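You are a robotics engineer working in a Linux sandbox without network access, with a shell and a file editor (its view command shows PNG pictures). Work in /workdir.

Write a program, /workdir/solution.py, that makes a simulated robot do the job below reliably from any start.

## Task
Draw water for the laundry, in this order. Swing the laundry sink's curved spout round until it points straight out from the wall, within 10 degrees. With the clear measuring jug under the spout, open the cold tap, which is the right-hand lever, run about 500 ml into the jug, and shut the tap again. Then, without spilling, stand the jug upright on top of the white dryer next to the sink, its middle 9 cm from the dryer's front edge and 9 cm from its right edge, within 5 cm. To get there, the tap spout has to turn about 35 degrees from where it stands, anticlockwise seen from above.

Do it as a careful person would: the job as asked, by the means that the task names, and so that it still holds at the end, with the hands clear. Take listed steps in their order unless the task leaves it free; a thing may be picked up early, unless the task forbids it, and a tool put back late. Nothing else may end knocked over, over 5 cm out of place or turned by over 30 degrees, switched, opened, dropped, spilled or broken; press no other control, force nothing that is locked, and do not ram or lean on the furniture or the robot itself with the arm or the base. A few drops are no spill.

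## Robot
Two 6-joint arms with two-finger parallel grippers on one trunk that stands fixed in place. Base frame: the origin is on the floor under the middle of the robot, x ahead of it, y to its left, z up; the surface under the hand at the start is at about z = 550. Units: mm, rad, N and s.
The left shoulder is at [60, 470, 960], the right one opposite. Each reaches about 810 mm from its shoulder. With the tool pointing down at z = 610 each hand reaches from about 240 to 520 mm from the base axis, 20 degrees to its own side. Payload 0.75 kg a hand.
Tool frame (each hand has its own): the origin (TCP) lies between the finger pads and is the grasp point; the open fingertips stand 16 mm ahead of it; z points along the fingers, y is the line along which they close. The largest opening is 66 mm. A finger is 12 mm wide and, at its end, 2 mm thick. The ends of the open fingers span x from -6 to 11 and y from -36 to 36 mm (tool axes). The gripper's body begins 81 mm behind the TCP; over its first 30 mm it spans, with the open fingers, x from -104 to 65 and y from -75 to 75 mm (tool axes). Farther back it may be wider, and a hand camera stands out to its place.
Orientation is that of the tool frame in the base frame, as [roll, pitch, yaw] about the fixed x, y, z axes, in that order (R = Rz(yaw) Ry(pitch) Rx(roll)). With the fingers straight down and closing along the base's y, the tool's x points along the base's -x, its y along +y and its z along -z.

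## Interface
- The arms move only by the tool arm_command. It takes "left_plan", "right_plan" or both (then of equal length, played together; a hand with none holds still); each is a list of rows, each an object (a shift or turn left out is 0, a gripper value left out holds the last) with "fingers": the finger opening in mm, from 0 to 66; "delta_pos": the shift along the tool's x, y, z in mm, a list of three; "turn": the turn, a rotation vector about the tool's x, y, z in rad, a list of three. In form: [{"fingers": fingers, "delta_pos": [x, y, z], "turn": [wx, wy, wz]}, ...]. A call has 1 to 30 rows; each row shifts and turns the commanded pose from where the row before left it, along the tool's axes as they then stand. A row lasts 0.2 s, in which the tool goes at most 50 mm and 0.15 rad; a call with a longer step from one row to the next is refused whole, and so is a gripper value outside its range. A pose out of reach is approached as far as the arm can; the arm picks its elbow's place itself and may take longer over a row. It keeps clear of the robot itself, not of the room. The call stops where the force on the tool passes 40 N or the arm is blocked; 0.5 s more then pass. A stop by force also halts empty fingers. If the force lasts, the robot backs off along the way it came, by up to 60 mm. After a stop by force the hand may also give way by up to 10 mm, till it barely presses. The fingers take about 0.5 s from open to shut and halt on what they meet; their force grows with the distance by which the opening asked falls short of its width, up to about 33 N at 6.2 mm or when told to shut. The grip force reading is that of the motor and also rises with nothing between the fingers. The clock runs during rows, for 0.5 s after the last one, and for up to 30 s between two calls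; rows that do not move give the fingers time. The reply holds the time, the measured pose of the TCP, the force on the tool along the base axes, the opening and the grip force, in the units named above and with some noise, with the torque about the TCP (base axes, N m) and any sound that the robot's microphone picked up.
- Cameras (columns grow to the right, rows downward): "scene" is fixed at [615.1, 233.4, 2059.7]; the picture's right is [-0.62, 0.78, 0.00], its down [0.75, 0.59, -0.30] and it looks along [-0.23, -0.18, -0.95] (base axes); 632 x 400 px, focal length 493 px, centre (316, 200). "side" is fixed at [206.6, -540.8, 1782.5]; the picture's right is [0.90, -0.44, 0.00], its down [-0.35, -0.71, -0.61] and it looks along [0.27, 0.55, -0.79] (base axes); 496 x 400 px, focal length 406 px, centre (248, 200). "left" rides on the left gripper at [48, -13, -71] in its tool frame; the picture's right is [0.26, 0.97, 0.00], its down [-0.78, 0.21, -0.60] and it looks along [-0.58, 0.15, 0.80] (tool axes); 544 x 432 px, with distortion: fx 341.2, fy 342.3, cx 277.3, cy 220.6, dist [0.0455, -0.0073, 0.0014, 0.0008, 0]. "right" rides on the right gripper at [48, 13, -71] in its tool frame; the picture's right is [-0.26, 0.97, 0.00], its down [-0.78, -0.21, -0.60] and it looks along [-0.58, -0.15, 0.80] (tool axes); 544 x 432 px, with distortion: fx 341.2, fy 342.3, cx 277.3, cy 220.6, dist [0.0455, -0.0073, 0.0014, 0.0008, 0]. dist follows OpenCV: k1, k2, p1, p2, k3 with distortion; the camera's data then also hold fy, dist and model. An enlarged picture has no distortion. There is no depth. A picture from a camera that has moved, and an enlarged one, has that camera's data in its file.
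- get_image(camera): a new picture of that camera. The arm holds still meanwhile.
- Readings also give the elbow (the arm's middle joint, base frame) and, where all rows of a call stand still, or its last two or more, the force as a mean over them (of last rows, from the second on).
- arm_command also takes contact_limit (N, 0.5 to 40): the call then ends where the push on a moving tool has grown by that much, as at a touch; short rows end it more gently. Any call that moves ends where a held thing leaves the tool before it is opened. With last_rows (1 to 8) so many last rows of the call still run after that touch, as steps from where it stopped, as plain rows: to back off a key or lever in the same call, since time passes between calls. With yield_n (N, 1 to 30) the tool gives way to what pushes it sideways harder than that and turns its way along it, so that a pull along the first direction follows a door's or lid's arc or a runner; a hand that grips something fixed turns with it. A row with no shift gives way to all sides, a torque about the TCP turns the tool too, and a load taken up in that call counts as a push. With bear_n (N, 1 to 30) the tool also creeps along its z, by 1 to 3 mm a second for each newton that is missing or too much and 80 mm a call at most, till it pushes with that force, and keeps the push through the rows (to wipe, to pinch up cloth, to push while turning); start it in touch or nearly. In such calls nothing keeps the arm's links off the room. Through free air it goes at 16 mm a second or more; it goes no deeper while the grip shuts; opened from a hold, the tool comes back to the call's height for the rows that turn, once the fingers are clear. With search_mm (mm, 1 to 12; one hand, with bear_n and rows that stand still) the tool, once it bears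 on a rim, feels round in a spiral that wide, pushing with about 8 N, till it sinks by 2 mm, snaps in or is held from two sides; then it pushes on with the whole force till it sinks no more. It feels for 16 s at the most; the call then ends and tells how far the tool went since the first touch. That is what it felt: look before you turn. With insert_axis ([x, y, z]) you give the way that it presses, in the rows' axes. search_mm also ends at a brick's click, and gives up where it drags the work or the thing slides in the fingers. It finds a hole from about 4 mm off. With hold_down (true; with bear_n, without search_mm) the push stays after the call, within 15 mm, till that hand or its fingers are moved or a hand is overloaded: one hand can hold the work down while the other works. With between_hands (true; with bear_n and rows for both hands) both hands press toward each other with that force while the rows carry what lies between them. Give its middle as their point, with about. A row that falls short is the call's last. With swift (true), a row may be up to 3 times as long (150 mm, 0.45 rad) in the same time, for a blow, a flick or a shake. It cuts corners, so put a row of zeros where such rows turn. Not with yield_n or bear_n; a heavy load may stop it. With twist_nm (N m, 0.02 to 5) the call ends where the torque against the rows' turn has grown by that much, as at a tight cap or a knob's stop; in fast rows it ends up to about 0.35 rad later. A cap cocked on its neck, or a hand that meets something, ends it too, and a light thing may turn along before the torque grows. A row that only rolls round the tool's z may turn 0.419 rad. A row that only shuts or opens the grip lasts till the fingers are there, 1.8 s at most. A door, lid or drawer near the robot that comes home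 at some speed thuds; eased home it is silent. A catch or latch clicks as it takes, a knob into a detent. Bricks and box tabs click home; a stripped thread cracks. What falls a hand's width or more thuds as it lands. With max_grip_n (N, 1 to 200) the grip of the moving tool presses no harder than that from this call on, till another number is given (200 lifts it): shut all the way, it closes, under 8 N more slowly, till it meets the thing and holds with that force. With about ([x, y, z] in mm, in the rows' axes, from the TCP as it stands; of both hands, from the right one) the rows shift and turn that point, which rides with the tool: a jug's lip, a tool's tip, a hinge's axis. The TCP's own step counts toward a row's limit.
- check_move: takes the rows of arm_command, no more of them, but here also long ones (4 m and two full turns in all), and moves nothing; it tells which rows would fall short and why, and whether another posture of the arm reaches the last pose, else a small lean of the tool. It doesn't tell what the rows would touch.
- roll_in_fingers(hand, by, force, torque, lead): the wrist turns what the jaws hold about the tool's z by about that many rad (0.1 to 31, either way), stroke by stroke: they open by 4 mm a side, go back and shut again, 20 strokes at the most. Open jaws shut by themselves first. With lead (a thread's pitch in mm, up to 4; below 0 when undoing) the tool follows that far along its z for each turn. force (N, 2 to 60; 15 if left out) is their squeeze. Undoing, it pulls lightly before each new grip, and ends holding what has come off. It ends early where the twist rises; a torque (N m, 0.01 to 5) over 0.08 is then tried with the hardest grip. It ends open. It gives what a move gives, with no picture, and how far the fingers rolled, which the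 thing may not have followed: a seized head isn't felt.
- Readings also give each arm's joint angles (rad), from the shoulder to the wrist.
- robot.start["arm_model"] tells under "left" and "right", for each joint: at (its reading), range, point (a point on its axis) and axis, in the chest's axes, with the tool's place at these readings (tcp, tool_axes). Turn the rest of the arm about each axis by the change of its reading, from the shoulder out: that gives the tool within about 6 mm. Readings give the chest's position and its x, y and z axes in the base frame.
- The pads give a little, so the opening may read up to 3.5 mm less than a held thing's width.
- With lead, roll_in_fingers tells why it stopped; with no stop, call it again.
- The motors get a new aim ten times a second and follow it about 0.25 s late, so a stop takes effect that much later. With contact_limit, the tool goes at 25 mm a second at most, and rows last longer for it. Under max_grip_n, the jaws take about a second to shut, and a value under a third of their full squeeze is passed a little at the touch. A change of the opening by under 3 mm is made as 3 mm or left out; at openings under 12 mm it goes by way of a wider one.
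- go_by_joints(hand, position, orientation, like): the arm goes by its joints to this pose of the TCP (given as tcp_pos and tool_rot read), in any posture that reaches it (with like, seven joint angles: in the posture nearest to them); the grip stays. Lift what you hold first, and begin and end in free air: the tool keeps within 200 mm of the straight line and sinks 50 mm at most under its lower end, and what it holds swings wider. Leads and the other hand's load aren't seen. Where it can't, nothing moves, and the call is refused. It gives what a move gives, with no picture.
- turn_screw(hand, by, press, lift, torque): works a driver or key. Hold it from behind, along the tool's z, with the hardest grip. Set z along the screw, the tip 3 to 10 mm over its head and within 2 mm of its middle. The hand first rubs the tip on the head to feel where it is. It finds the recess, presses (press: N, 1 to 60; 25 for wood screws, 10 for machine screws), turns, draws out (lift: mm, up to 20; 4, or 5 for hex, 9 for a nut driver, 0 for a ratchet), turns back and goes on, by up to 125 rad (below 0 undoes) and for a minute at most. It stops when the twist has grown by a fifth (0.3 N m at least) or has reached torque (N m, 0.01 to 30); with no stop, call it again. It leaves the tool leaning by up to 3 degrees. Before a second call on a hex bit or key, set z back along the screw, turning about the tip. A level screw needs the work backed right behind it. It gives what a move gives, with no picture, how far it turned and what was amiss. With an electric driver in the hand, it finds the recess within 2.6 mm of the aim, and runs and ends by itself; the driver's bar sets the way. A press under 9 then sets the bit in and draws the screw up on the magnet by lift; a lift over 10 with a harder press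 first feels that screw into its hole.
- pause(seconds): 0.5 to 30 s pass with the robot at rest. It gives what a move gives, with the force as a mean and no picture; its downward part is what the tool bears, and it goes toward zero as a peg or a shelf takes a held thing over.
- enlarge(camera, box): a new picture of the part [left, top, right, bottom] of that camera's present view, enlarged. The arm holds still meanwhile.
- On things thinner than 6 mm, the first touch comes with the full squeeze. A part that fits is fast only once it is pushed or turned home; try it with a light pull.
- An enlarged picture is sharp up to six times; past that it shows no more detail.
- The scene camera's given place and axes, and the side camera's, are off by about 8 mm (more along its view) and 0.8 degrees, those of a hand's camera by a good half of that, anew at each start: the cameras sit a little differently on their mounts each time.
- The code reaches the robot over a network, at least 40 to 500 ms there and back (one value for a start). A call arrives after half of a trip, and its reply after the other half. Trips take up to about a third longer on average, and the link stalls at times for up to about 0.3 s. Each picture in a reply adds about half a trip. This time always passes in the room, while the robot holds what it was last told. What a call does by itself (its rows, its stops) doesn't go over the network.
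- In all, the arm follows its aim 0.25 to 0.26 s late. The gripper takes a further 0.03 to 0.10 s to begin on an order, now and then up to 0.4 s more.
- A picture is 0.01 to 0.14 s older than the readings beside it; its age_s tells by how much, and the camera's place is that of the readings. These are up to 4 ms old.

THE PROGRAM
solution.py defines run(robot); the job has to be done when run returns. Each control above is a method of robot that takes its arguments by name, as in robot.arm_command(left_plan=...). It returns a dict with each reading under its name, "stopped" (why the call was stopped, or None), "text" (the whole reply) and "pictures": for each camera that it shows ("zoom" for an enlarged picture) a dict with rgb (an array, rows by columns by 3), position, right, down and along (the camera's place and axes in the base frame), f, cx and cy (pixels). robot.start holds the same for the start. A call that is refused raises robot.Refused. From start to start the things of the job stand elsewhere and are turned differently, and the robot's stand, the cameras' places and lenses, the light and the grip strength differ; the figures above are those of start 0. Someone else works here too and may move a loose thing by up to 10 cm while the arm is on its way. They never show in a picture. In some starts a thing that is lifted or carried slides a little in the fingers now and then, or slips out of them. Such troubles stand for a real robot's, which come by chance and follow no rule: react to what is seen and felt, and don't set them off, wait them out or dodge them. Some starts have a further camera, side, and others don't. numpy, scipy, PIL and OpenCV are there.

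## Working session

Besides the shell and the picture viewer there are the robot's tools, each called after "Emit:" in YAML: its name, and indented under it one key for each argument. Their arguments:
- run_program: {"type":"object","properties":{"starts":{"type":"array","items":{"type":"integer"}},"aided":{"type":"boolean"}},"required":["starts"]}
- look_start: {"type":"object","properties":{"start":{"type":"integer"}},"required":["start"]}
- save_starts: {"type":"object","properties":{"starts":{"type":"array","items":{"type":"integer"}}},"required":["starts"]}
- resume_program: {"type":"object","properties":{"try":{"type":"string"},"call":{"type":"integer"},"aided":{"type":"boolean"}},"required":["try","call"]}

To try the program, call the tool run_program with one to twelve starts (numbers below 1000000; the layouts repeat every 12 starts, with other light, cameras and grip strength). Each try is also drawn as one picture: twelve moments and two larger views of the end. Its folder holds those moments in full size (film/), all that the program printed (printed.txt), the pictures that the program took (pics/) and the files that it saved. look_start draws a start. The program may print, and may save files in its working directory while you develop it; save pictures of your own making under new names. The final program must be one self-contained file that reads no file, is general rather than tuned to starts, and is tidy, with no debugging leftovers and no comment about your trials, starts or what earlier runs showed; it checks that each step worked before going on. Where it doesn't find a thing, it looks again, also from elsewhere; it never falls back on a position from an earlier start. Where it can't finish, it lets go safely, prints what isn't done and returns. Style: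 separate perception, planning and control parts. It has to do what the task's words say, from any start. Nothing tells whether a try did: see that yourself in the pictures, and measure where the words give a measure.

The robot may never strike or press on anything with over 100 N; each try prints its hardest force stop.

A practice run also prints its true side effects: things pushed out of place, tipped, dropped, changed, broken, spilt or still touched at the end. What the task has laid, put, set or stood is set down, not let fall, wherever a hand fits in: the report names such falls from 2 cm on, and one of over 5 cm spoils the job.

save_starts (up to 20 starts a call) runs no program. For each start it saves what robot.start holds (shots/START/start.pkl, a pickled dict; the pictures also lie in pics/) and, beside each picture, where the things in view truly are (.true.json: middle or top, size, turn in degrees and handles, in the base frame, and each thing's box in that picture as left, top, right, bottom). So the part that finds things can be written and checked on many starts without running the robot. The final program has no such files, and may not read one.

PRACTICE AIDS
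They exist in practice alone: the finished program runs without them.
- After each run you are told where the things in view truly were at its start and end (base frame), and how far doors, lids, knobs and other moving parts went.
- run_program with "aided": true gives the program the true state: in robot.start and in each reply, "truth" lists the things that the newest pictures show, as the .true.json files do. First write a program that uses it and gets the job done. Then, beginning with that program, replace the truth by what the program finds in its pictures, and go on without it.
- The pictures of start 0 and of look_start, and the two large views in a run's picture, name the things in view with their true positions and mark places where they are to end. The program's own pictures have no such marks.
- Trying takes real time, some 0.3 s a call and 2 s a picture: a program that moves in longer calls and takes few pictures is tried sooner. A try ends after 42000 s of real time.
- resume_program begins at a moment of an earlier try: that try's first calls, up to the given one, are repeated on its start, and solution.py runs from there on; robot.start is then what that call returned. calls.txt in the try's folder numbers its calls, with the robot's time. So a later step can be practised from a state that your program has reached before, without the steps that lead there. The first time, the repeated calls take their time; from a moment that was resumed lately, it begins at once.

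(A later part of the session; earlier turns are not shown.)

```bash
cd /workdir/dev; ls; wc -l src/*.py; cat src/60_job.py
```

```text
__pycache__
arm.py
brief.py
build.py
cam.py
data.py
dryers.py
ed.py
exp.json
fake.py
fault.txt
final.py
final_v1.py
fitsink.py
hooks.py
ident.py
jug.pkl
kin.py
lib.py
m.png
m_left.png
m_right.png
m_scene.png
m_side.png
mont.py
o.txt
reg.pkl
right2.png
scene2.png
seats.py
seats2.py
side2.png
sinkfit.pkl
src
src_v1
src_v2
src_v3
src_v4
summ.py
t1.py
t10.py
t11.py
t12.py
t13.py
t14.py
t15.py
t16.py
t17.py
t18.py
t19.py
t2.py
t20.py
t21.py
t22.py
t23.py
t24.py
t25.py
t26.py
t27.py
t28.py
t29.py
t3.py
t30.py
t31.py
t32.py
t33.py
t34.py
t35.py
t4.py
t5.py
t6.py
t7.py
t8.py
t9.py
tilt.txt
vis.py
x_data.py
x_exp.py
x_fault.py
x_full.py
x_hold.py
x_hold2.py
x_hook.py
x_legs.py
   15 src/00_head.py
  138 src/10_geometry.py
  206 src/20_vision.py
  358 src/30_things.py
  150 src/40_eyes.py
  164 src/45_planning.py
  155 src/50_control.py
  516 src/60_job.py
 1702 total
# --------------------------------------------------------------------------------------
# The job
# --------------------------------------------------------------------------------------

class Job:
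    """The right hand does the work; the left one lends its camera."""

    SINK_SEEN, DRYER_SEEN, SPOUT_SEEN, LEVER_SEEN, JUG_SEEN = 0.25, 0.22, 0.4, 0.55, 0.27
    LEVER_STEP = radians(3)     # to a row; the lever resists haste
    VOLUME_SLACK = 35.0         # ml
    SPOT_NEAR, SPOT_SLACK = 18.0, 44.0
    FIRM_SQUEEZE = 12.0         # N

    def __init__(self, robot):
        self.robot = robot
        self.arm, self.left = Arm(robot, "right"), Arm(robot, "left")
        self.eye, self.left_eye = Eye(robot, self.arm), Eye(robot, self.left)
        self.left_home, self.left_posted = self.left.pose(), False
        self.sink = self.dryer = self.stream = self.jug = None
        self.landing = None         # where on the dryer the carrying grip can set the jug down
        self.spot = None            # where it is to end
        self.seat = None            # of the hand on the jug, while it holds the handle
        self.lever_shut = None      # the angle at which the shut lever shows
        self.volume = 0.0
    def note(self, *what):  # dev
        pass  # dev

    def picture(self, camera):
        return self.robot.get_image(camera=camera)["pictures"][camera]

    # Poses and moves that several steps share

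    def over_sink(self):
        return radial_pose(self.arm.shoulder, self.sink.to_base(Sink.DRAIN), 330, 1130, radians(-5))

    def in_sink(self):
        return radial_pose(self.arm.shoulder, self.sink.to_base(Sink.DRAIN), 385, 860, 0.0)

    def before_lever(self):
        return radial_pose(self.arm.shoulder, self.sink.lever_point(0, 74), 400, 1000, radians(20))

    def facing_dryer(self):
        beside = self.sink.to_base([Sink.FRONT + 60, Sink.SIDE + 130, 0])
        return [radial_pose(self.arm.shoulder, beside, *post, 0.0) for post in DRYER_POSTS]

    def lead_round(self, pose_at, angle_at, target, step, tolerance):
        """Lead a gripped part round its pivot till the readings show it at the target."""
        arm = self.arm
        start = angle_at(arm.goal_pose()[0])
        lag = angle_at(pose_at(start)[0]) - start       # of the TCP behind the part
        way = np.sign(target + lag - start)
        for _ in range(6):
            left = way * (target + lag - angle_at(arm.pose()[0]))
            self.note("lead", np.degrees([left, lag]))
            if left < tolerance:
                break
            turns = way * np.linspace(0, left, int(left / step) + 2)[1:]
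            arm.through([pose_at(angle_at(arm.goal_pose()[0]) - lag + turn) for turn in turns])

    # The sink and the dryer

    def survey(self):
        self.calibrate(self.eye)
        self.calibrate(self.left_eye)
        self.sink = self.locate_sink()
        for pose in self.facing_dryer():
            self.arm.go(pose)
            view = self.eye.look(self.sink.landmarks)
            self.dryer, match = find_dryer(view, self.sink)
            if match > self.DRYER_SEEN:
                break
        else:
            raise Failure("the dryer was not found")
        self.landing = choose_spot(self.arm, view, self.dryer, Seat())
        self.spot = choose_spot(self.arm, view, self.dryer, FLAT_SEAT)
        self.note("dryer", self.sink.to_local(self.dryer.origin), match, self.dryer.to_local(self.spot.origin), self.dryer.to_local(self.landing.origin))
        self.arm.go(self.over_sink())
        self.eye.look(self.sink.landmarks)

    def calibrate(self, eye):
        """Find a hand's fingers in its own picture, against another background if need be."""
        position, axes = eye.arm.pose()
        for turn in radians([0, 25, -25]):
            if turn:
                eye.arm.go((position, rot_z(turn) @ axes))
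            if eye.find_fingers(self.picture(eye.arm.hand)):
                return
        raise Failure(f"the {eye.arm.hand} hand's camera does not show its fingers")

    def locate_sink(self):
        """Find the sink with one camera and confirm it with the right hand's."""
        present = self.robot.start["pictures"]
        cameras = [name for name in ("scene", "side", "right") if name in present]
        for heading in (None, radians(25), radians(0)):
            if heading is not None:
                toward = self.arm.shoulder + rot_z(heading)[:, 0]
                self.arm.go(radial_pose(self.arm.shoulder, toward, 290, 1200, 0.0))
            for camera in cameras:
                sink, match = find_sink(self.picture(camera))
                self.note("sink", camera, match)
                if match > self.SINK_SEEN and self.eye.look(sink.landmarks).match:
                    return sink
        raise Failure("the sink was not found")

    # The spout

    def look_at_spout(self, expected):
        for distance in (200, 240, 170):
            self.arm.go(backed_off(spout_pose(self.sink, expected), distance))
            angle, score = find_angle(self.eye.look(), self.sink.spout_outline,
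                                      span(radians(70), radians(0.5)), 1.5)
            self.note("spout", np.degrees(angle), score)
            if score > self.SPOUT_SEEN:
                return angle
        raise Failure("the spout was not found")

    def swing_spout(self):
        arm, sink = self.arm, self.sink
        angle = self.look_at_spout(radians(-35))
        for _ in range(4):
            if abs(angle) < radians(4):
                break
            arm.line(backed_off(spout_pose(sink, angle), 70), 35)
            arm.line(spout_pose(sink, angle), 18)
            arm.grip(0, force=15)
            if arm.is_holding():
                self.lead_round(lambda to: spout_pose(sink, to), sink.spout_angle_at,
                                0.0, radians(3.5), radians(2))
            arm.grip(66)
            arm.line(backed_off(arm.pose(), 100), 30)
            angle = self.look_at_spout(0.0)
        if abs(angle) > radians(8):
            raise Failure("the spout would not stay straight")
        self.stream = sink.spout_point(angle, Sink.FLOOR)
        arm.go(self.over_sink())

    # The jug in the sink

    def post_left_camera(self):
        """From its post the left camera sees the sink's floor and the levers."""
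        if self.left_posted:
            return
        self.left_posted = True
        if self.left_eye.view is None:
            self.left_eye.errors[:3] = self.left.shift = self.arm.shift
        for index, post in enumerate(WATCH_POSTS):
            self.left.go(watch_pose(self.left.shoulder, self.stream, *post))
            match = self.left_eye.look(self.sink.landmarks).match
            self.note("left", match)
            if match and index:
                return
        raise Failure("the left hand's camera does not show the sink")

    def withdraw_left_camera(self):
        if self.left_posted:
            self.left.go(watch_pose(self.left.shoulder, self.stream, *WATCH_POSTS[0]))
            self.left.go(self.left_home)
            self.left_posted = False

    def look_for_jug(self, middle, half, eyes):
        if self.eye in eyes:
            self.eye.look(self.sink.landmarks)
        views = [eye.zoom(middle + 70 * UP, half + 100) for eye in eyes]
        jug, score = find_jug([view.hide(self.sink.drain_disc()) for view in views], middle, half)
        self.note("jug", jug, score)
        return jug if score > self.JUG_SEEN else None

    def locate_jug(self):
        """Search the sink's floor with both hands' cameras, from elsewhere if need be."""
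        self.post_left_camera()
        eyes, drain = (self.eye, self.left_eye), self.sink.to_base(Sink.DRAIN - UP)
        for pose, middle, half in ((None, self.stream, 170), (self.over_sink(), drain, 220),
                                   (self.in_sink(), drain, 220)):
            if pose is not None:
                self.arm.go(pose)
            rough = self.look_for_jug(middle, half, eyes)
            jug = rough and self.look_for_jug(rough.origin, 30, eyes)
            if jug:
                return jug
        raise Failure("the jug was not found standing in the sink")

    def jug_still_there(self):
        """A last look, with the right hand already close by."""
        now = self.look_for_jug(self.jug.origin, 25, [self.left_eye])
        return now is not None and np.linalg.norm(now.origin - self.jug.origin) < 10

    def shift_jug(self, target):
        """Pinch the jug's rim and bring it toward the target, just over the floor."""
        arm, jug = self.arm, self.jug
        hold, way = plan_shift(arm, self.sink, jug, target)
        self.note("pinch", hold[0], hold[1][:, 2], len(way))
        arm.go(raised(held(jug, hold), 60))
        if self.jug_still_there() and arm.line(held(jug, hold), 12):
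            arm.settle(3.0, 1)
            arm.grip(0)
            arm.weight, arm.weight_at = Jug.weight(self.volume), np.zeros(3)
            arm.through([raised(held(jug, hold), 7)]
                        + [raised(held(place, hold), 13) for place in way])
            self.note("shifted")
            arm.weight = 0.0
            arm.line(raised(held(way[-1], hold), -3), 4)
            self.note("down")
            arm.grip(66)
        arm.line(raised(arm.pose(), 65), 20)
        arm.go(self.in_sink())

    def on_floor(self, point):
        """The jug with its handle along the diagonal, where the hand has room and a bent wrist."""
        return Jug(*point[:2], self.sink.yaw + Sink.DIAGONAL, Sink.FLOOR)

    def centre_jug(self, slack=20.0, turn_slack=radians(11)):
        """Have the jug under the spout, with its handle ready for the right hand."""
        target = self.on_floor(self.stream)
        self.jug = self.locate_jug()
        self.arm.go(self.in_sink())
        for _ in range(7):
            if (np.linalg.norm(self.jug.origin - target.origin) < slack
                    and abs(wrap(self.jug.yaw - target.yaw)) < turn_slack):
                return
            self.shift_jug(target)
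            self.jug = self.locate_jug()
        raise Failure("the jug could not be set under the spout")

    # The water

    def lever_pose(self, angle):
        return lever_pose(self.arm.shoulder, self.sink, angle)

    def turn_lever(self, angle, tolerance):
        self.lead_round(self.lever_pose, self.sink.lever_angle_at, angle, self.LEVER_STEP,
                        tolerance)

    def lever_angle(self):
        for _ in range(3):
            view = self.left_eye.zoom(self.sink.lever_point(radians(15), 45), 75)
            angle, score = find_angle(view, self.sink.lever_outline,
                                      radians(np.arange(-8, 85, 0.2)), 1.5)
            self.note("lever", np.degrees(angle), score)
            if score > self.LEVER_SEEN:
                return angle
            self.arm.line(backed_off(self.arm.goal_pose(), 30))
        raise Failure("the cold tap's lever was not seen")

    def gauge(self):
        volume = water_in(self.left_eye.zoom(self.jug.origin + 70 * UP, 115), self.jug)
        self.note("water", volume)
        return volume

    def watch_water(self, lead):
        """Return `lead` seconds before the level reaches the mark, or when it stops rising."""
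        times, volumes = [], []
        while len(times) < 90:
            volumes.append(self.gauge())
            self.arm.wait()
            times.append(self.arm.clock)
            if len(times) < 3:
                continue
            rate, start = theilslopes(volumes, times)[:2]
            wait = (VOLUME - start) / max(rate, 1.0) - times[-1] - lead
            if wait < 1.4:
                self.note("flow", rate, wait)
                if wait > 0.5:
                    self.arm.wait(max(wait - 0.7, 0.0))
                return
            if len(times) > 7 and np.median(volumes[-3:]) < np.median(volumes[-8:-5]) + 10:
                return

    def press_lever_home(self):
        """Push with the fingertips, which cannot draw the lever open, till it gives no more."""
        arm, beyond = self.arm, radians(1.8)
        angle = self.lever_angle() - self.lever_shut
        for _ in range(6):
            before, start = angle, max(angle, 0.0)
            clear = backed_off(press_pose(arm.shoulder, self.sink, start), 15)
            arm.go(clear)
            arm.grip(5)
            rows = int((start + beyond) / radians(0.8)) + 4
            angles = np.linspace(start + radians(3), -beyond, rows)
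            at_stop = not arm.through([press_pose(arm.shoulder, self.sink, to) for to in angles])
            self.note("pressed", np.degrees(beyond))
            arm.line(clear, 12)
            angle = self.lever_angle() - self.lever_shut
            if angle < radians(1.5) and (at_stop or max(angle, before - angle) < radians(0.7)):
                return
            beyond += 0.0 if at_stop else np.clip(angle, 0, radians(3)) + radians(0.6)
        if angle > radians(1.5):
            raise Failure("the cold tap would not shut")

    def run_water(self):
        """Open the cold tap, watch the jug fill and shut the tap again."""
        arm = self.arm
        arm.go(self.before_lever())
        arm.go(backed_off(self.lever_pose(0), 150))
        self.lever_shut = self.lever_angle()
        arm.line(backed_off(self.lever_pose(0), 45), 25, fingers=50)
        arm.line(self.lever_pose(0), 12)
        arm.settle()
        arm.grip(0)
        self.note("gripped")
        opening = radians(24 if VOLUME - self.volume > 150 else 12)
        try:
            if arm.is_holding() and self.jug_still_there():
                self.turn_lever(opening, radians(4))
                self.watch_water(1.0 + 0.5 * Arm.ROW_TIME * opening / self.LEVER_STEP)
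        finally:
            self.turn_lever(radians(-1), radians(2))
            self.note("closed")
            arm.grip(40)
            arm.line(backed_off(arm.goal_pose(), 70), 24)
            self.press_lever_home()
        arm.line(backed_off(self.lever_pose(0), 150), 25)
        arm.go(self.before_lever())
        arm.grip(66)

    def measure_water(self):
        self.arm.go(self.in_sink())
        self.jug = self.locate_jug()
        self.volume = np.median([self.gauge() for _ in range(3)])

    def fill_jug(self):
        for _ in range(4):
            if self.volume < VOLUME - self.VOLUME_SLACK:
                self.centre_jug()
                self.run_water()
                self.measure_water()
        if self.volume < VOLUME - self.VOLUME_SLACK:
            raise Failure(f"only {self.volume:.0f} ml ran into the jug")
        if self.volume > VOLUME + 2 * self.VOLUME_SLACK:
            print(f"Not as asked: {self.volume:.0f} ml ran into the jug.")

    # The full jug

    @contextmanager
    def minding_slips(self):
        """If the jug leaves the fingers, open the hand and go on to look for it."""
        try:
            yield
        except Failure:
            if self.arm.is_holding() or self.seat is None:
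                raise
            print("The jug slipped out of the fingers.")
            self.let_go()

    def check_seat(self):
        """Feel and see how the jug sits in the fingers."""
        arm = self.arm
        if arm.reply["stopped"] or arm.squeeze < self.FIRM_SQUEEZE:
            arm.grip(0)
        if not arm.is_holding():
            raise Failure("the jug slipped out of the fingers")
        if self.seat is HANGING or arm.width > HANGING_OPENING:
            self.seat = HANGING
        else:
            self.seat = find_seat(self.eye.look(), arm.pose(), arm.width, self.volume, self.seat)
        self.note("seat", np.degrees(self.seat.tilt), self.seat.height, find_seat.score)

    def take_jug(self, seat, lift):
        """Grip the handle and lift the jug a little. False if the jug was not there to take."""
        arm, pose = self.arm, held(self.jug, seat.hold)
        arm.go(backed_off(pose, 75), sides=[1])
        if self.left_posted and not self.jug_still_there():
            return False
        arm.line(backed_off(pose, 12), 15)
        arm.settle()
        if not (arm.line(pose, 6) and 11 < arm.grip(0) < HANGING_OPENING):
            self.let_go()
            return False
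        self.withdraw_left_camera()
        self.seat, arm.weight = seat, Jug.weight(self.volume)
        arm.weight_at = (45 * UP - seat.hold[0]) @ seat.hold[1]
        arm.line(raised(pose, lift), 4, least_rows=6)
        self.note("lifted")
        self.check_seat()
        return True

    def carry_to(self, place):
        """One leg of the way, by the joints if their friction stops a straight move."""
        arm = self.arm
        if not arm.line(carry_pose(place, self.seat), 20):
            self.check_seat()
            if self.seat is not HANGING:
                with suppress(Failure):
                    arm.go(carry_pose(Jug.at(drawn_in(arm.shoulder, place.origin, 10), place.yaw),
                                      self.seat), sides=[1])
        self.check_seat()

    def stand_jug(self, place, sag=1.0):
        """Bring the jug slowly to a place, right it, and let go once the surface bears it."""
        arm = self.arm
        arm.line(carry_pose(place.raised(SKIM), self.seat, sag), 4)
        self.note("lower")
        arm.weight = 0.0
        arm.through([carry_pose(place.raised(-3 * share), self.seat, sag * (1 - share))
                     for share in np.linspace(0, 1, 14)])
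        depth = 3
        for _ in range(6):
            if not arm.line(carry_pose(place.raised(-depth), self.seat, 0), 6, 3):
                continue
            self.note("rest")
            above = arm.pose()[0][2] - arm.goal_pose()[0][2]
            if above < -4:                                  # the hand still bears the jug
                depth += 7
            elif above > 18 and self.seat is HANGING:       # it still leans, and props the hand
                place = Jug.at(place.to_base([20, 0, 0]), place.yaw)
            else:
                break
        if arm.is_holding():
            self.jug = place
        self.let_go()

    def let_go(self):
        self.seat, self.arm.weight = None, 0.0
        self.arm.grip(66)
        self.note("released")
        self.arm.line(raised(backed_off(self.arm.goal_pose(), 40), 55), 16)

    def put_down(self):
        """Stand the jug where its foot is down, or else take it back to the sink's floor."""
        arm = self.arm
        in_sink = self.sink.clearance(arm.pose()[0][None]) > 100
        found = footing(arm.pose(), self.seat, Sink.FLOOR if in_sink else Dryer.TOP)
        if found and (in_sink or self.dryer.to_local(found[0].origin)[:2].min() > Jug.FOOT_RADIUS):
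            self.stand_jug(*found)
            return
        if not in_sink:
            arm.go(carry_pose(way_out_of_sink(arm.shoulder, self.jug)[-1], self.seat), sides=[1])
        upright = self.seat.tilt < CARRY_TILT + radians(10)
        place = self.on_floor(self.stream if upright else self.sink.to_base(Sink.MIDDLE))
        self.carry_to(place.raised(HOVER))
        self.stand_jug(place)

    def carry_to_dryer(self, allowed_slide):
        """One try at it. A jug that slides too far in the fingers is put down to be taken anew."""
        rise = way_out_of_sink(self.arm.shoulder, self.jug)
        with self.minding_slips():
            if not self.take_jug(Seat(), 25):
                return
            for place in rise + way_to_spot(self.arm.shoulder, rise[-1], self.landing):
                if self.seat is HANGING or (place in rise and self.seat.slide() > allowed_slide):
                    self.put_down()
                    return
                self.carry_to(place)
            if self.seat is HANGING:
                self.put_down()
            else:
                self.stand_jug(self.landing)

    def locate_jug_on_dryer(self):
        for pose in self.facing_dryer():
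            self.arm.go(pose)
            jug = self.look_for_jug(self.spot.origin, 80, [self.eye])
            if jug:
                return jug
        raise Failure("the jug was not seen standing on the dryer")

    def ease_to_spot(self):
        """Look where the jug stands on the dryer, and skim it along the top if it is short."""
        for retries in (3, 2, 1, 0):
            seen = self.locate_jug_on_dryer()
            self.note("placed", self.dryer.to_local(seen.origin), self.dryer.to_local(self.jug.origin))
            if not retries or np.linalg.norm(seen.origin - self.spot.origin) < self.SPOT_NEAR:
                return seen
            if np.linalg.norm(seen.origin - self.jug.origin) > self.SPOT_NEAR:
                self.jug = seen
            with self.minding_slips():
                if self.take_jug(FLAT_SEAT, SKIM):
                    self.stand_jug(self.spot, sag=0)

    def deliver_jug(self):
        for attempt in range(6):
            if attempt or np.linalg.norm(self.jug.origin - self.stream) > 30:
                self.measure_water()
                self.fill_jug()
                self.centre_jug(35.0, radians(15))
            self.carry_to_dryer(12.0 * (1 + attempt))
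            if self.sink.to_local(self.arm.pose()[0])[1] > Sink.SIDE - 60:
                break
        else:
            raise Failure("the handle gave no firm hold")
        middles = self.ease_to_spot().to_base([[0, 0, 0], [Jug.MIDDLE, 0, 0]])
        miss = np.linalg.norm(middles - self.dryer.asked_spot(), axis=1).max()
        if miss > self.SPOT_SLACK:
            raise Failure(f"the jug stands {miss:.0f} mm from its place")
        self.arm.go(self.over_sink())

    # When a step fails

    def give_up(self):
        """Stand a held jug on a surface, let go and draw both hands back."""
        if self.seat and self.arm.is_holding():
            self.put_down()
        else:
            self.let_go()
        if self.sink:
            self.arm.go(self.over_sink())
            self.withdraw_left_camera()


def run(robot):
    job = Job(robot)
    do(robot, job)  # dev
def do(robot, job):  # dev
    steps = [("find the sink and the dryer", job.survey),
             ("swing the spout straight out", job.swing_spout),
             (f"run {VOLUME:.0f} ml into the jug and shut the tap", job.fill_jug),
             ("stand the jug in its place on the dryer", job.deliver_jug)]
    for index, (_, step) in enumerate(steps):
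        job.note(step.__name__)
        try:
            step()
        except (Failure, robot.Refused) as trouble:
            print(f"Stopped: {trouble}. Not done:", "; ".join(name for name, _ in steps[index:]))
            with suppress(Failure, robot.Refused):
                job.give_up()
            return
    print(f"Done: the jug stands on the dryer with about {job.volume:.0f} ml in it.")
```

```bash
cd /workdir/dev; cat src/00_head.py src/10_geometry.py src/45_planning.py src/50_control.py
```

```text
"""Draw half a litre of cold water into the measuring jug and stand the jug on the dryer.

Lengths are in mm, angles in rad, and places in the robot's base frame unless said otherwise.
"""

from contextlib import contextmanager, suppress

import cv2
import numpy as np
from numpy import radians
from scipy.spatial.transform import Rotation
from scipy.stats import theilslopes

VOLUME = 500.0              # ml
SPOT_FROM_EDGES = 90.0      # of the jug's middle, from the dryer's front and right edges
# --------------------------------------------------------------------------------------
# Geometry
# --------------------------------------------------------------------------------------

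UP = np.array([0.0, 0.0, 1.0])
FINGERTIP = 16.0            # ahead of the TCP


class Failure(Exception):
    """A step of the job that cannot be finished."""


def unit(vector):
    vector = np.asarray(vector, float)
    return vector / np.linalg.norm(vector, axis=-1, keepdims=True)


def wrap(angle):
    return (angle + np.pi) % (2 * np.pi) - np.pi


def rot_x(angle):
    c, s = np.cos(angle), np.sin(angle)
    return np.array([[1, 0, 0], [0, c, -s], [0, s, c]])


def rot_y(angle):
    c, s = np.cos(angle), np.sin(angle)
    return np.array([[c, 0, s], [0, 1, 0], [-s, 0, c]])


def rot_z(angle):
    c, s = np.cos(angle), np.sin(angle)
    return np.array([[c, -s, 0], [s, c, 0], [0, 0, 1]])


def from_rotvec(vector):
    return Rotation.from_rotvec(vector).as_matrix()


def to_rotvec(matrix):
    return Rotation.from_matrix(matrix).as_rotvec()


def tool_axes(heading, tilt, roll=0.0):
    """Fingers leaning by `tilt` from straight down toward `heading`."""
    return rot_z(heading) @ rot_y(np.pi - tilt) @ rot_z(roll)


def bearing(vector):
    return np.arctan2(vector[1], vector[0])


class Frame:
    """An upright frame: a place and a turn about the vertical."""

    def __init__(self, x, y, yaw=0.0, z=0.0):
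        self.origin = np.array([x, y, z], float)
        self.yaw = float(wrap(yaw))
        self.axes = rot_z(yaw)

    def to_base(self, points):
        return np.asarray(points, float) @ self.axes.T + self.origin

    def to_local(self, points):
        return (np.asarray(points, float) - self.origin) @ self.axes

    def vector(self):
        return np.array([self.origin[0], self.origin[1], self.yaw])


class Chain:
    """Kinematics of one arm: waist, shoulder and elbow, then a roll-pitch-roll wrist."""

    JOINTS = [0, 1, 3, 4, 5, 6]

    def __init__(self, start, hand):
        model = start["arm_model"][hand]
        at = np.array(model["at"])[self.JOINTS]
        points = np.array(model["point"])[self.JOINTS]
        self.sense = np.sign(model["axis"][0][2])
        self.limits = np.array(model["range"])[self.JOINTS]
        self.shoulder = points[1] + start["chest position"]
        self.upper = (points[2] - points[1]) @ rot_z(self.sense * at[0]) @ rot_y(at[1])
        self.forearm = np.linalg.norm(points[4] - points[2])
        self.hand = np.linalg.norm(model["tcp"] - points[4])

    def links(self, q):
        """Elbow, wrist, TCP, the tool's axes and the six joint axes."""
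        waist = rot_z(self.sense * q[0])
        fore = waist @ rot_y(q[1] + q[2])
        rolled = fore @ rot_z(self.sense * q[3])
        axes = rolled @ rot_y(q[4]) @ rot_z(self.sense * q[5])
        elbow = self.shoulder + waist @ rot_y(q[1]) @ self.upper
        wrist = elbow + self.forearm * fore[:, 2]
        joint_axes = np.array([self.sense * UP, waist[:, 1], waist[:, 1],
                               self.sense * fore[:, 2], rolled[:, 1], self.sense * axes[:, 2]])
        return elbow, wrist, wrist + self.hand * axes[:, 2], axes, joint_axes

    def pose(self, q):
        return self.links(q)[2:4]

    def jacobian(self, q, point):
        """Shift of a point that rides on the tool, and the tool's turn, per joint."""
        elbow, wrist, _, _, joint_axes = self.links(q)
        pivots = np.array([self.shoulder, self.shoulder, elbow, wrist, wrist, wrist])
        return np.vstack([np.cross(joint_axes, point - pivots).T, joint_axes.T])

    def stretch(self, position, axes):
        """Distance from the shoulder to the wrist."""
        return np.linalg.norm(position - self.hand * axes[:, 2] - self.shoulder)

    def solve(self, position, axes, near=None, sides=(1, -1)):
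        """Elbow-up joints for a pose; None if it is out of reach.

        Of the `sides` to which the wrist may bend, the one that is nearest to `near` is taken.
        """
        reach = position - self.hand * axes[:, 2] - self.shoulder
        span, upper = np.linalg.norm(reach), np.linalg.norm(self.upper)
        cosine = (span ** 2 - upper ** 2 - self.forearm ** 2) / (2 * upper * self.forearm)
        if abs(cosine) >= 1:
            return None
        bend = np.arccos(cosine)
        lean = np.arccos(reach[2] / span) - np.arctan2(self.forearm * np.sin(bend),
                                                       upper + self.forearm * cosine)
        crank = np.arctan2(self.upper[0], self.upper[2])
        wrist = (rot_z(bearing(reach)) @ rot_y(lean + bend)).T @ axes
        near = np.zeros(6) if near is None else near
        options = []
        for side in sides:
            pitch = side * np.arccos(np.clip(wrist[2, 2], -1, 1))
            roll = bearing(side * wrist[:, 2]) if abs(pitch) > 1e-3 else self.sense * near[3]
            twist = bearing(((rot_z(roll) @ rot_y(pitch)).T @ wrist)[:, 0])
            q = np.array([bearing(reach), lean - crank, bend + crank, roll, pitch, twist])
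            q[[0, 3, 5]] *= self.sense
            if np.all((q > self.limits[:, 0] + 0.04) & (q < self.limits[:, 1] - 0.04)):
                options.append(q)
        return min(options, key=lambda q: np.abs(q - near)[3:].sum(), default=None)
# --------------------------------------------------------------------------------------
# Planning
# --------------------------------------------------------------------------------------

HAND_BOX = np.vstack([grid([-104, 65], [-75, 75], [-81, -130]), grid([0], [-50, 50], [0])])
EASY_STRETCH, LADEN_STRETCH, MOST_STRETCH = 550.0, 560.0, 590.0     # shoulder to wrist
WATCH_POSTS = [(1300, 560, radians(15)), (1120, 570, radians(28)), (1160, 570, radians(22))]
DRYER_POSTS = [(425, 1130), (380, 1170), (455, 1090)]               # distance out, height
HOVER, SKIM = 30.0, 6.0     # of the jug over a surface, as it is carried and as it is eased along
CARRY_TILT, HANGING_TILT = radians(42), radians(60)     # of the hand that holds the jug
HANGING_LEAN = radians(45)                              # of the jug
FLAT_SEAT = Seat(radians(50), 88.0)     # reaches farther than the carrying grip, but is less firm


def radial_pose(shoulder, toward, distance, height, tilt):
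    """A pose in the arm's own vertical plane, `distance` out on the way to a point."""
    heading = bearing(toward - shoulder)
    position = shoulder + distance * rot_z(heading)[:, 0]
    return np.r_[position[:2], height], tool_axes(heading, tilt)


def distance_out(shoulder, point):
    return np.hypot(*(point - shoulder)[:2])


def drawn_in(shoulder, point, distance):
    return point + distance * unit((shoulder - point) * [1, 1, 0])


def backed_off(pose, distance):
    position, axes = pose
    return position - distance * axes[:, 2], axes


def raised(pose, height):
    return pose[0] + height * UP, pose[1]


def held(jug, hold):
    """The tool's pose for a hold that is given in the jug's frame."""
    return jug.to_base(hold[0]), jug.axes @ hold[1]


def watch_pose(shoulder, point, wrist_height, wrist_reach, tilt):
    """For the left camera: over the sink's side, short of the right hand's room."""
    reach = min(np.sqrt(wrist_reach ** 2 - (wrist_height - shoulder[2]) ** 2),
                distance_out(shoulder, point) - 400)
    return backed_off(radial_pose(shoulder, point, reach, wrist_height, tilt), -200)


def spout_pose(sink, angle):
    axes = tool_axes(sink.yaw + radians(8), radians(65))
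    return backed_off((sink.spout_point(angle, 1098), axes), -4)


def lever_pose(shoulder, sink, angle):
    """From a little to the right, which keeps the hand out of the stream and the wrist bent."""
    heading = bearing(sink.lever_point(0, 74) - shoulder) + radians(14)
    axes = tool_axes(heading, radians(80))
    return backed_off((sink.lever_point(angle, 74), axes), -5)


def press_pose(shoulder, sink, angle):
    """The tips of the nearly shut fingers against the front of the lever."""
    return backed_off(lever_pose(shoulder, sink, angle), FINGERTIP + 10)


def rim_hold(angle, side, lean):
    """A pinch on the jug's wall, `angle` round from the handle."""
    height = Jug.HEIGHT - 13
    slope = np.arctan2(Jug.TOP_RADIUS - Jug.FOOT_RADIUS, Jug.HEIGHT)
    axes = rot_z(angle) @ rot_y(slope) @ tool_axes(side * np.pi / 2, lean)
    return rot_z(angle) @ [Jug.radius(height) - Jug.WALL / 2, 0, height], axes


def jug_way(shoulder, jug, target, turn):
    """Places of the jug as it is moved and turned just over the sink's floor."""
    count = int(max(np.linalg.norm(target.origin - jug.origin) / 15, abs(turn) / radians(7))) + 2
    inward = unit((shoulder - target.origin) * [1, 1, 0]) * 30 * abs(turn) / np.pi
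    return [Jug(*(jug.origin + (target.origin - jug.origin) * s + inward * np.sin(np.pi * s))[:2],
                jug.yaw + turn * s, jug.origin[2]) for s in np.linspace(0, 1, count)]


def plan_shift(arm, sink, jug, target):
    """A rim hold and a way to bring the jug to its target, or as far round as the arm can."""
    def cost(hold, way):
        q, worst = None, 0.0
        poses = [held(place, hold) for place in way]
        for position, axes in [raised(poses[0], 60)] + poses:
            before, q = q, arm.chain.solve(position - arm.shift, axes, q)
            if q is None or q[4] < radians(20) or sink.clearance(HAND_BOX @ axes.T + position) < 12:
                return np.inf
            if before is not None and np.abs(q - before).max() > 1:
                return np.inf
            worst = max(worst, arm.chain.stretch(position - arm.shift, axes))
        return np.inf if worst > MOST_STRETCH else max(worst, EASY_STRETCH)

    angles = radians([40, 55, 70, 85, 100, 115, 130])
    choices = grid(np.r_[angles, -angles], [1, -1], radians([0, 10, -10, 20, -20, 30, -30]))
    for share in (1.0, 0.75, 0.5, 0.25, 0.0):
        way = jug_way(arm.shoulder, jug, target, share * wrap(target.yaw - jug.yaw))
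        checked = way[:-1:3] + way[-1:]
        costs = [cost(rim_hold(angle, side, lean), checked)
                 + 25 * abs(lean) + 5 * abs(abs(angle) - 1.5) for angle, side, lean in choices]
        if np.isfinite(min(costs)):
            return rim_hold(*choices[np.argmin(costs)]), way
    raise Failure("the jug stands where the hand cannot take it")


def facing(shoulder, point):
    """The jug at a point, with its handle toward the shoulder."""
    return Jug.at(point, bearing(shoulder - point))


def carry_pose(jug, seat, sag=1.0):
    """The tool's pose that has the jug at a place.

    A jug that has swung in the fingers cannot be righted in the air: it keeps a lean about the
    far edge of its foot, which `sag` takes down to nothing once that edge is on a surface.
    """
    if seat is HANGING:
        lean = sag * HANGING_LEAN
        seat = Seat(lean + min(CARRY_TILT + 0.6 * lean, HANGING_TILT), seat.height, seat.gap)
    else:
        lean = sag * max(seat.tilt - CARRY_TILT, 0.0)
    position, axes = seat.hold
    edge = np.array([-Jug.FOOT_RADIUS, 0.0, 0.0])
    return held(jug, (edge + rot_y(-lean) @ (position - edge), rot_y(-lean) @ axes))


def footing(tool, seat, level):
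    """The place and the sag of a held jug whose foot is down on a surface; None if it is not."""
    yaw = bearing(-tool[1][:, 2])
    for sag in np.linspace(0, 0.5, 11):
        point = tool[0] - carry_pose(Jug(0, 0, yaw), seat, sag)[0]
        if point[2] < level + SKIM:
            return Jug(*point[:2], yaw, level), sag
    return None


def choose_spot(arm, view, dryer, seat):
    """The asked place on the dryer, or the nearest that is well clear and in easy reach."""
    from_edges = np.arange(Jug.FOOT_RADIUS, SPOT_FROM_EDGES + 30, 2.0)
    spots = dryer.to_base(grid(from_edges, from_edges, [0.0]))
    poses = [carry_pose(facing(arm.shoulder, spot), seat, sag=0) for spot in spots]
    stretch = np.array([arm.chain.stretch(position - arm.shift, axes) for position, axes in poses])
    costs = (np.linalg.norm(spots - dryer.asked_spot(), axis=1)
             + 3 * np.maximum(stretch - LADEN_STRETCH, 0)
             + 3000 * clutter(view, dryer, spots, Jug.FOOT_RADIUS + 20))
    return facing(arm.shoulder, spots[costs.argmin()])


def way_out_of_sink(shoulder, jug):
    """Straight up in short legs, then drawn in far enough to rise clear of the spout."""
    inner = Jug.at(radial_pose(shoulder, jug.origin, 445, Sink.RIM, 0.0)[0], jug.yaw)
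    return ([jug.raised(height) for height in (50, 75, 100, 125)]
            + [inner.raised(-80), inner.raised(70)])


def way_to_spot(shoulder, start, spot):
    """High over the sink's rim, then lower as the arm stretches out."""
    start, end = start.origin, drawn_in(shoulder, spot.origin, 7) + HOVER * UP
    return [facing(shoulder, np.r_[(start + (end - start) * share)[:2], height])
            for share, height in ((0.4, start[2]), (0.8, start[2] - 12), (1.0, end[2]))]
# --------------------------------------------------------------------------------------
# Control
# --------------------------------------------------------------------------------------

class Arm:
    """One arm, commanded in true poses: it allows for joint errors, friction and load."""

    STIFFNESS = np.array([80.0, 185.0, 320.0, 40.0, 110.0, 20.0])        # N m per rad
    FRICTION = radians([0.15, 1.05, 0.55, 0.25, 0.28, 0.3])              # dead band, each way
    DROOP = radians([0.0, 1.0, 0.25, 0.0, 0.06, 0.0])
    MOST_TRIM = radians([3.0, 3.0, 3.0, 0.6, 0.6, 0.6])     # a straight wrist may roll any way
    MAX_ROWS, ROW_TIME = 30, 0.2

    def __init__(self, robot, hand):
        self.robot, self.hand = robot, hand
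        self.chain = Chain(robot.start, hand)
        self.shift = np.zeros(3)            # true place of the arm's foot less the given one
        self.offset = np.zeros(6)           # true joints less the readings
        self.trim = np.zeros(6)             # what the aim has to add beyond the modelled lead
        self.heading = np.zeros(6)          # the way each joint last moved
        self.weight, self.weight_at = 0.0, np.zeros(3)      # the load, placed in the tool frame
        self.borne = 0.0                    # as much of it as the aim allows for so far
        self._note(robot.start)
        self.aim = self.chain.pose(self.read)       # the commanded pose
        self.goal = self.read.copy()                # the readings that it is meant to give

    def _note(self, reply):
        self.reply = reply
        self.read = np.array(reply[f"{self.hand}_joint angles"])[Chain.JOINTS]
        self.width = reply[f"{self.hand}_gripper_width"]
        self.squeeze = reply[f"{self.hand}_finger_force"]
        self.force = np.array(reply[f"{self.hand}_wrist_force"])  # dev
        self.clock = reply["clock"]

    @property
    def joints(self):
        return self.read + self.offset

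    @property
    def shoulder(self):
        return self.chain.shoulder + self.shift

    def pose(self, q=None):
        position, axes = self.chain.pose(self.joints if q is None else q)
        return position + self.shift, axes

    def goal_pose(self):
        return self.pose(self.goal + self.offset)

    def solve(self, position, axes, near, sides=(1, -1)):
        q = self.chain.solve(position - self.shift, axes, near, sides)
        if q is None:
            raise Failure(f"the {self.hand} arm cannot reach {np.round(position)}")
        return q

    def _aim_for(self, goal):
        """The pose to command so that the soft joints come to rest at `goal`."""
        step = goal - self.goal
        moves = np.abs(step) > radians(0.04)
        self.heading[moves] = np.sign(step[moves])
        self.goal = goal
        self.borne += np.clip(self.weight - self.borne, -1, 1)
        position, axes = self.chain.pose(goal)
        lever = self.chain.jacobian(goal, position + axes @ self.weight_at)[2] / 1000
        return self.chain.pose(goal + self.FRICTION * self.heading - self.DROOP + self.trim
                               + self.borne * lever / self.STIFFNESS)

    def _rows_to(self, aim):
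        (start, start_axes), (end, end_axes) = self.aim, aim
        turn = to_rotvec(start_axes.T @ end_axes)
        count = int(max(np.linalg.norm(end - start) / 48, np.linalg.norm(turn) / 0.14)) + 1
        self.aim = aim
        return [{"delta_pos": ((end - start) / count @ start_axes
                               @ from_rotvec(turn * i / count)).tolist(),
                 "turn": (turn / count).tolist()} for i in range(count)]

    def _start_anew(self):
        """After a stop the commanded pose is the measured one."""
        self.aim, self.goal = self.chain.pose(self.read), self.read.copy()
        self.heading[:] = self.trim[:] = self.borne = 0

    def _send(self, rows, **options):
        for first in range(0, len(rows), self.MAX_ROWS):
            plan = {f"{self.hand}_plan": rows[first:first + self.MAX_ROWS]}
            self._note(self.robot.arm_command(**plan, **options))
            if self.reply["stopped"] or "out of reach" in self.reply["text"]:
                self._start_anew()
                return False
        return True

    def follow(self, path, fingers=None, **options):
        """Play true joint angles, one to a row. False if the arm was stopped."""
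        rows = [row for q in path for row in self._rows_to(self._aim_for(q - self.offset))]
        if fingers is not None:
            rows[0]["fingers"] = fingers
        return self._send(rows, **options)

    def through(self, poses, **options):
        path = [self.goal + self.offset]
        for position, axes in poses:
            path.append(self.solve(position, axes, path[-1]))
        return self.follow(path[1:], **options)

    def line(self, pose, step=25.0, least_rows=1, **options):
        """Move the TCP along a straight line, `step` mm to a row at the most."""
        position, axes = pose
        start, start_axes = self.goal_pose()
        turn = to_rotvec(axes @ start_axes.T)
        length = max(np.linalg.norm(position - start), 250 * np.linalg.norm(turn))
        count = max(int(length / step) + 1, least_rows)
        return self.through([(start + (position - start) * s, from_rotvec(turn * s) @ start_axes)
                             for s in np.arange(1, count + 1) / count], **options)

    def go(self, pose, sides=(1, -1)):
        """Swing by the joints through free air, to the posture with the least rolled wrist."""
        self.trim[:], self.borne, before = 0, self.weight, self.goal
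        position, axes = aim = self._aim_for(self.solve(*pose, np.zeros(6), sides) - self.offset)
        like = np.zeros(7)
        like[Chain.JOINTS] = self.goal
        try:
            self._note(self.robot.go_by_joints(
                hand=self.hand, position=position.tolist(), like=like.tolist(),
                orientation=Rotation.from_matrix(axes).as_euler("xyz").tolist()))
            self.aim = aim
        except self.robot.Refused:
            self.follow(np.linspace(before, self.goal, 20)[1:] + self.offset)
        if self.reply["stopped"]:
            self._start_anew()
            raise Failure(f"the {self.hand} arm met something on its way")

    def miss(self):
        return np.linalg.norm(self.chain.pose(self.goal)[0] - self.chain.pose(self.read)[0])

    def settle(self, tolerance=2.0, tries=2):
        """Take out what is left between the goal and the readings."""
        for _ in range(tries):
            if self.miss() < tolerance:
                break
            error = np.clip(self.goal - self.read, -self.MOST_TRIM, self.MOST_TRIM)
            off = np.abs(error) > radians(0.1)
            self.trim[off] += error[off]
            self.heading[off] = np.sign(error[off])
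            self.follow([self.goal + self.offset])

    def grip(self, opening, force=200):
        self._send([{"fingers": opening}, {}], max_grip_n=force)
        return self.width

    def is_holding(self):
        """Whether the shut fingers have a handle, a lever or a pipe between them."""
        return self.width > 6

    def wait(self, seconds=0.0):
        """Stand still for a moment, which also renews the readings."""
        self._send([{}] * (1 + int(seconds / self.ROW_TIME)))
```

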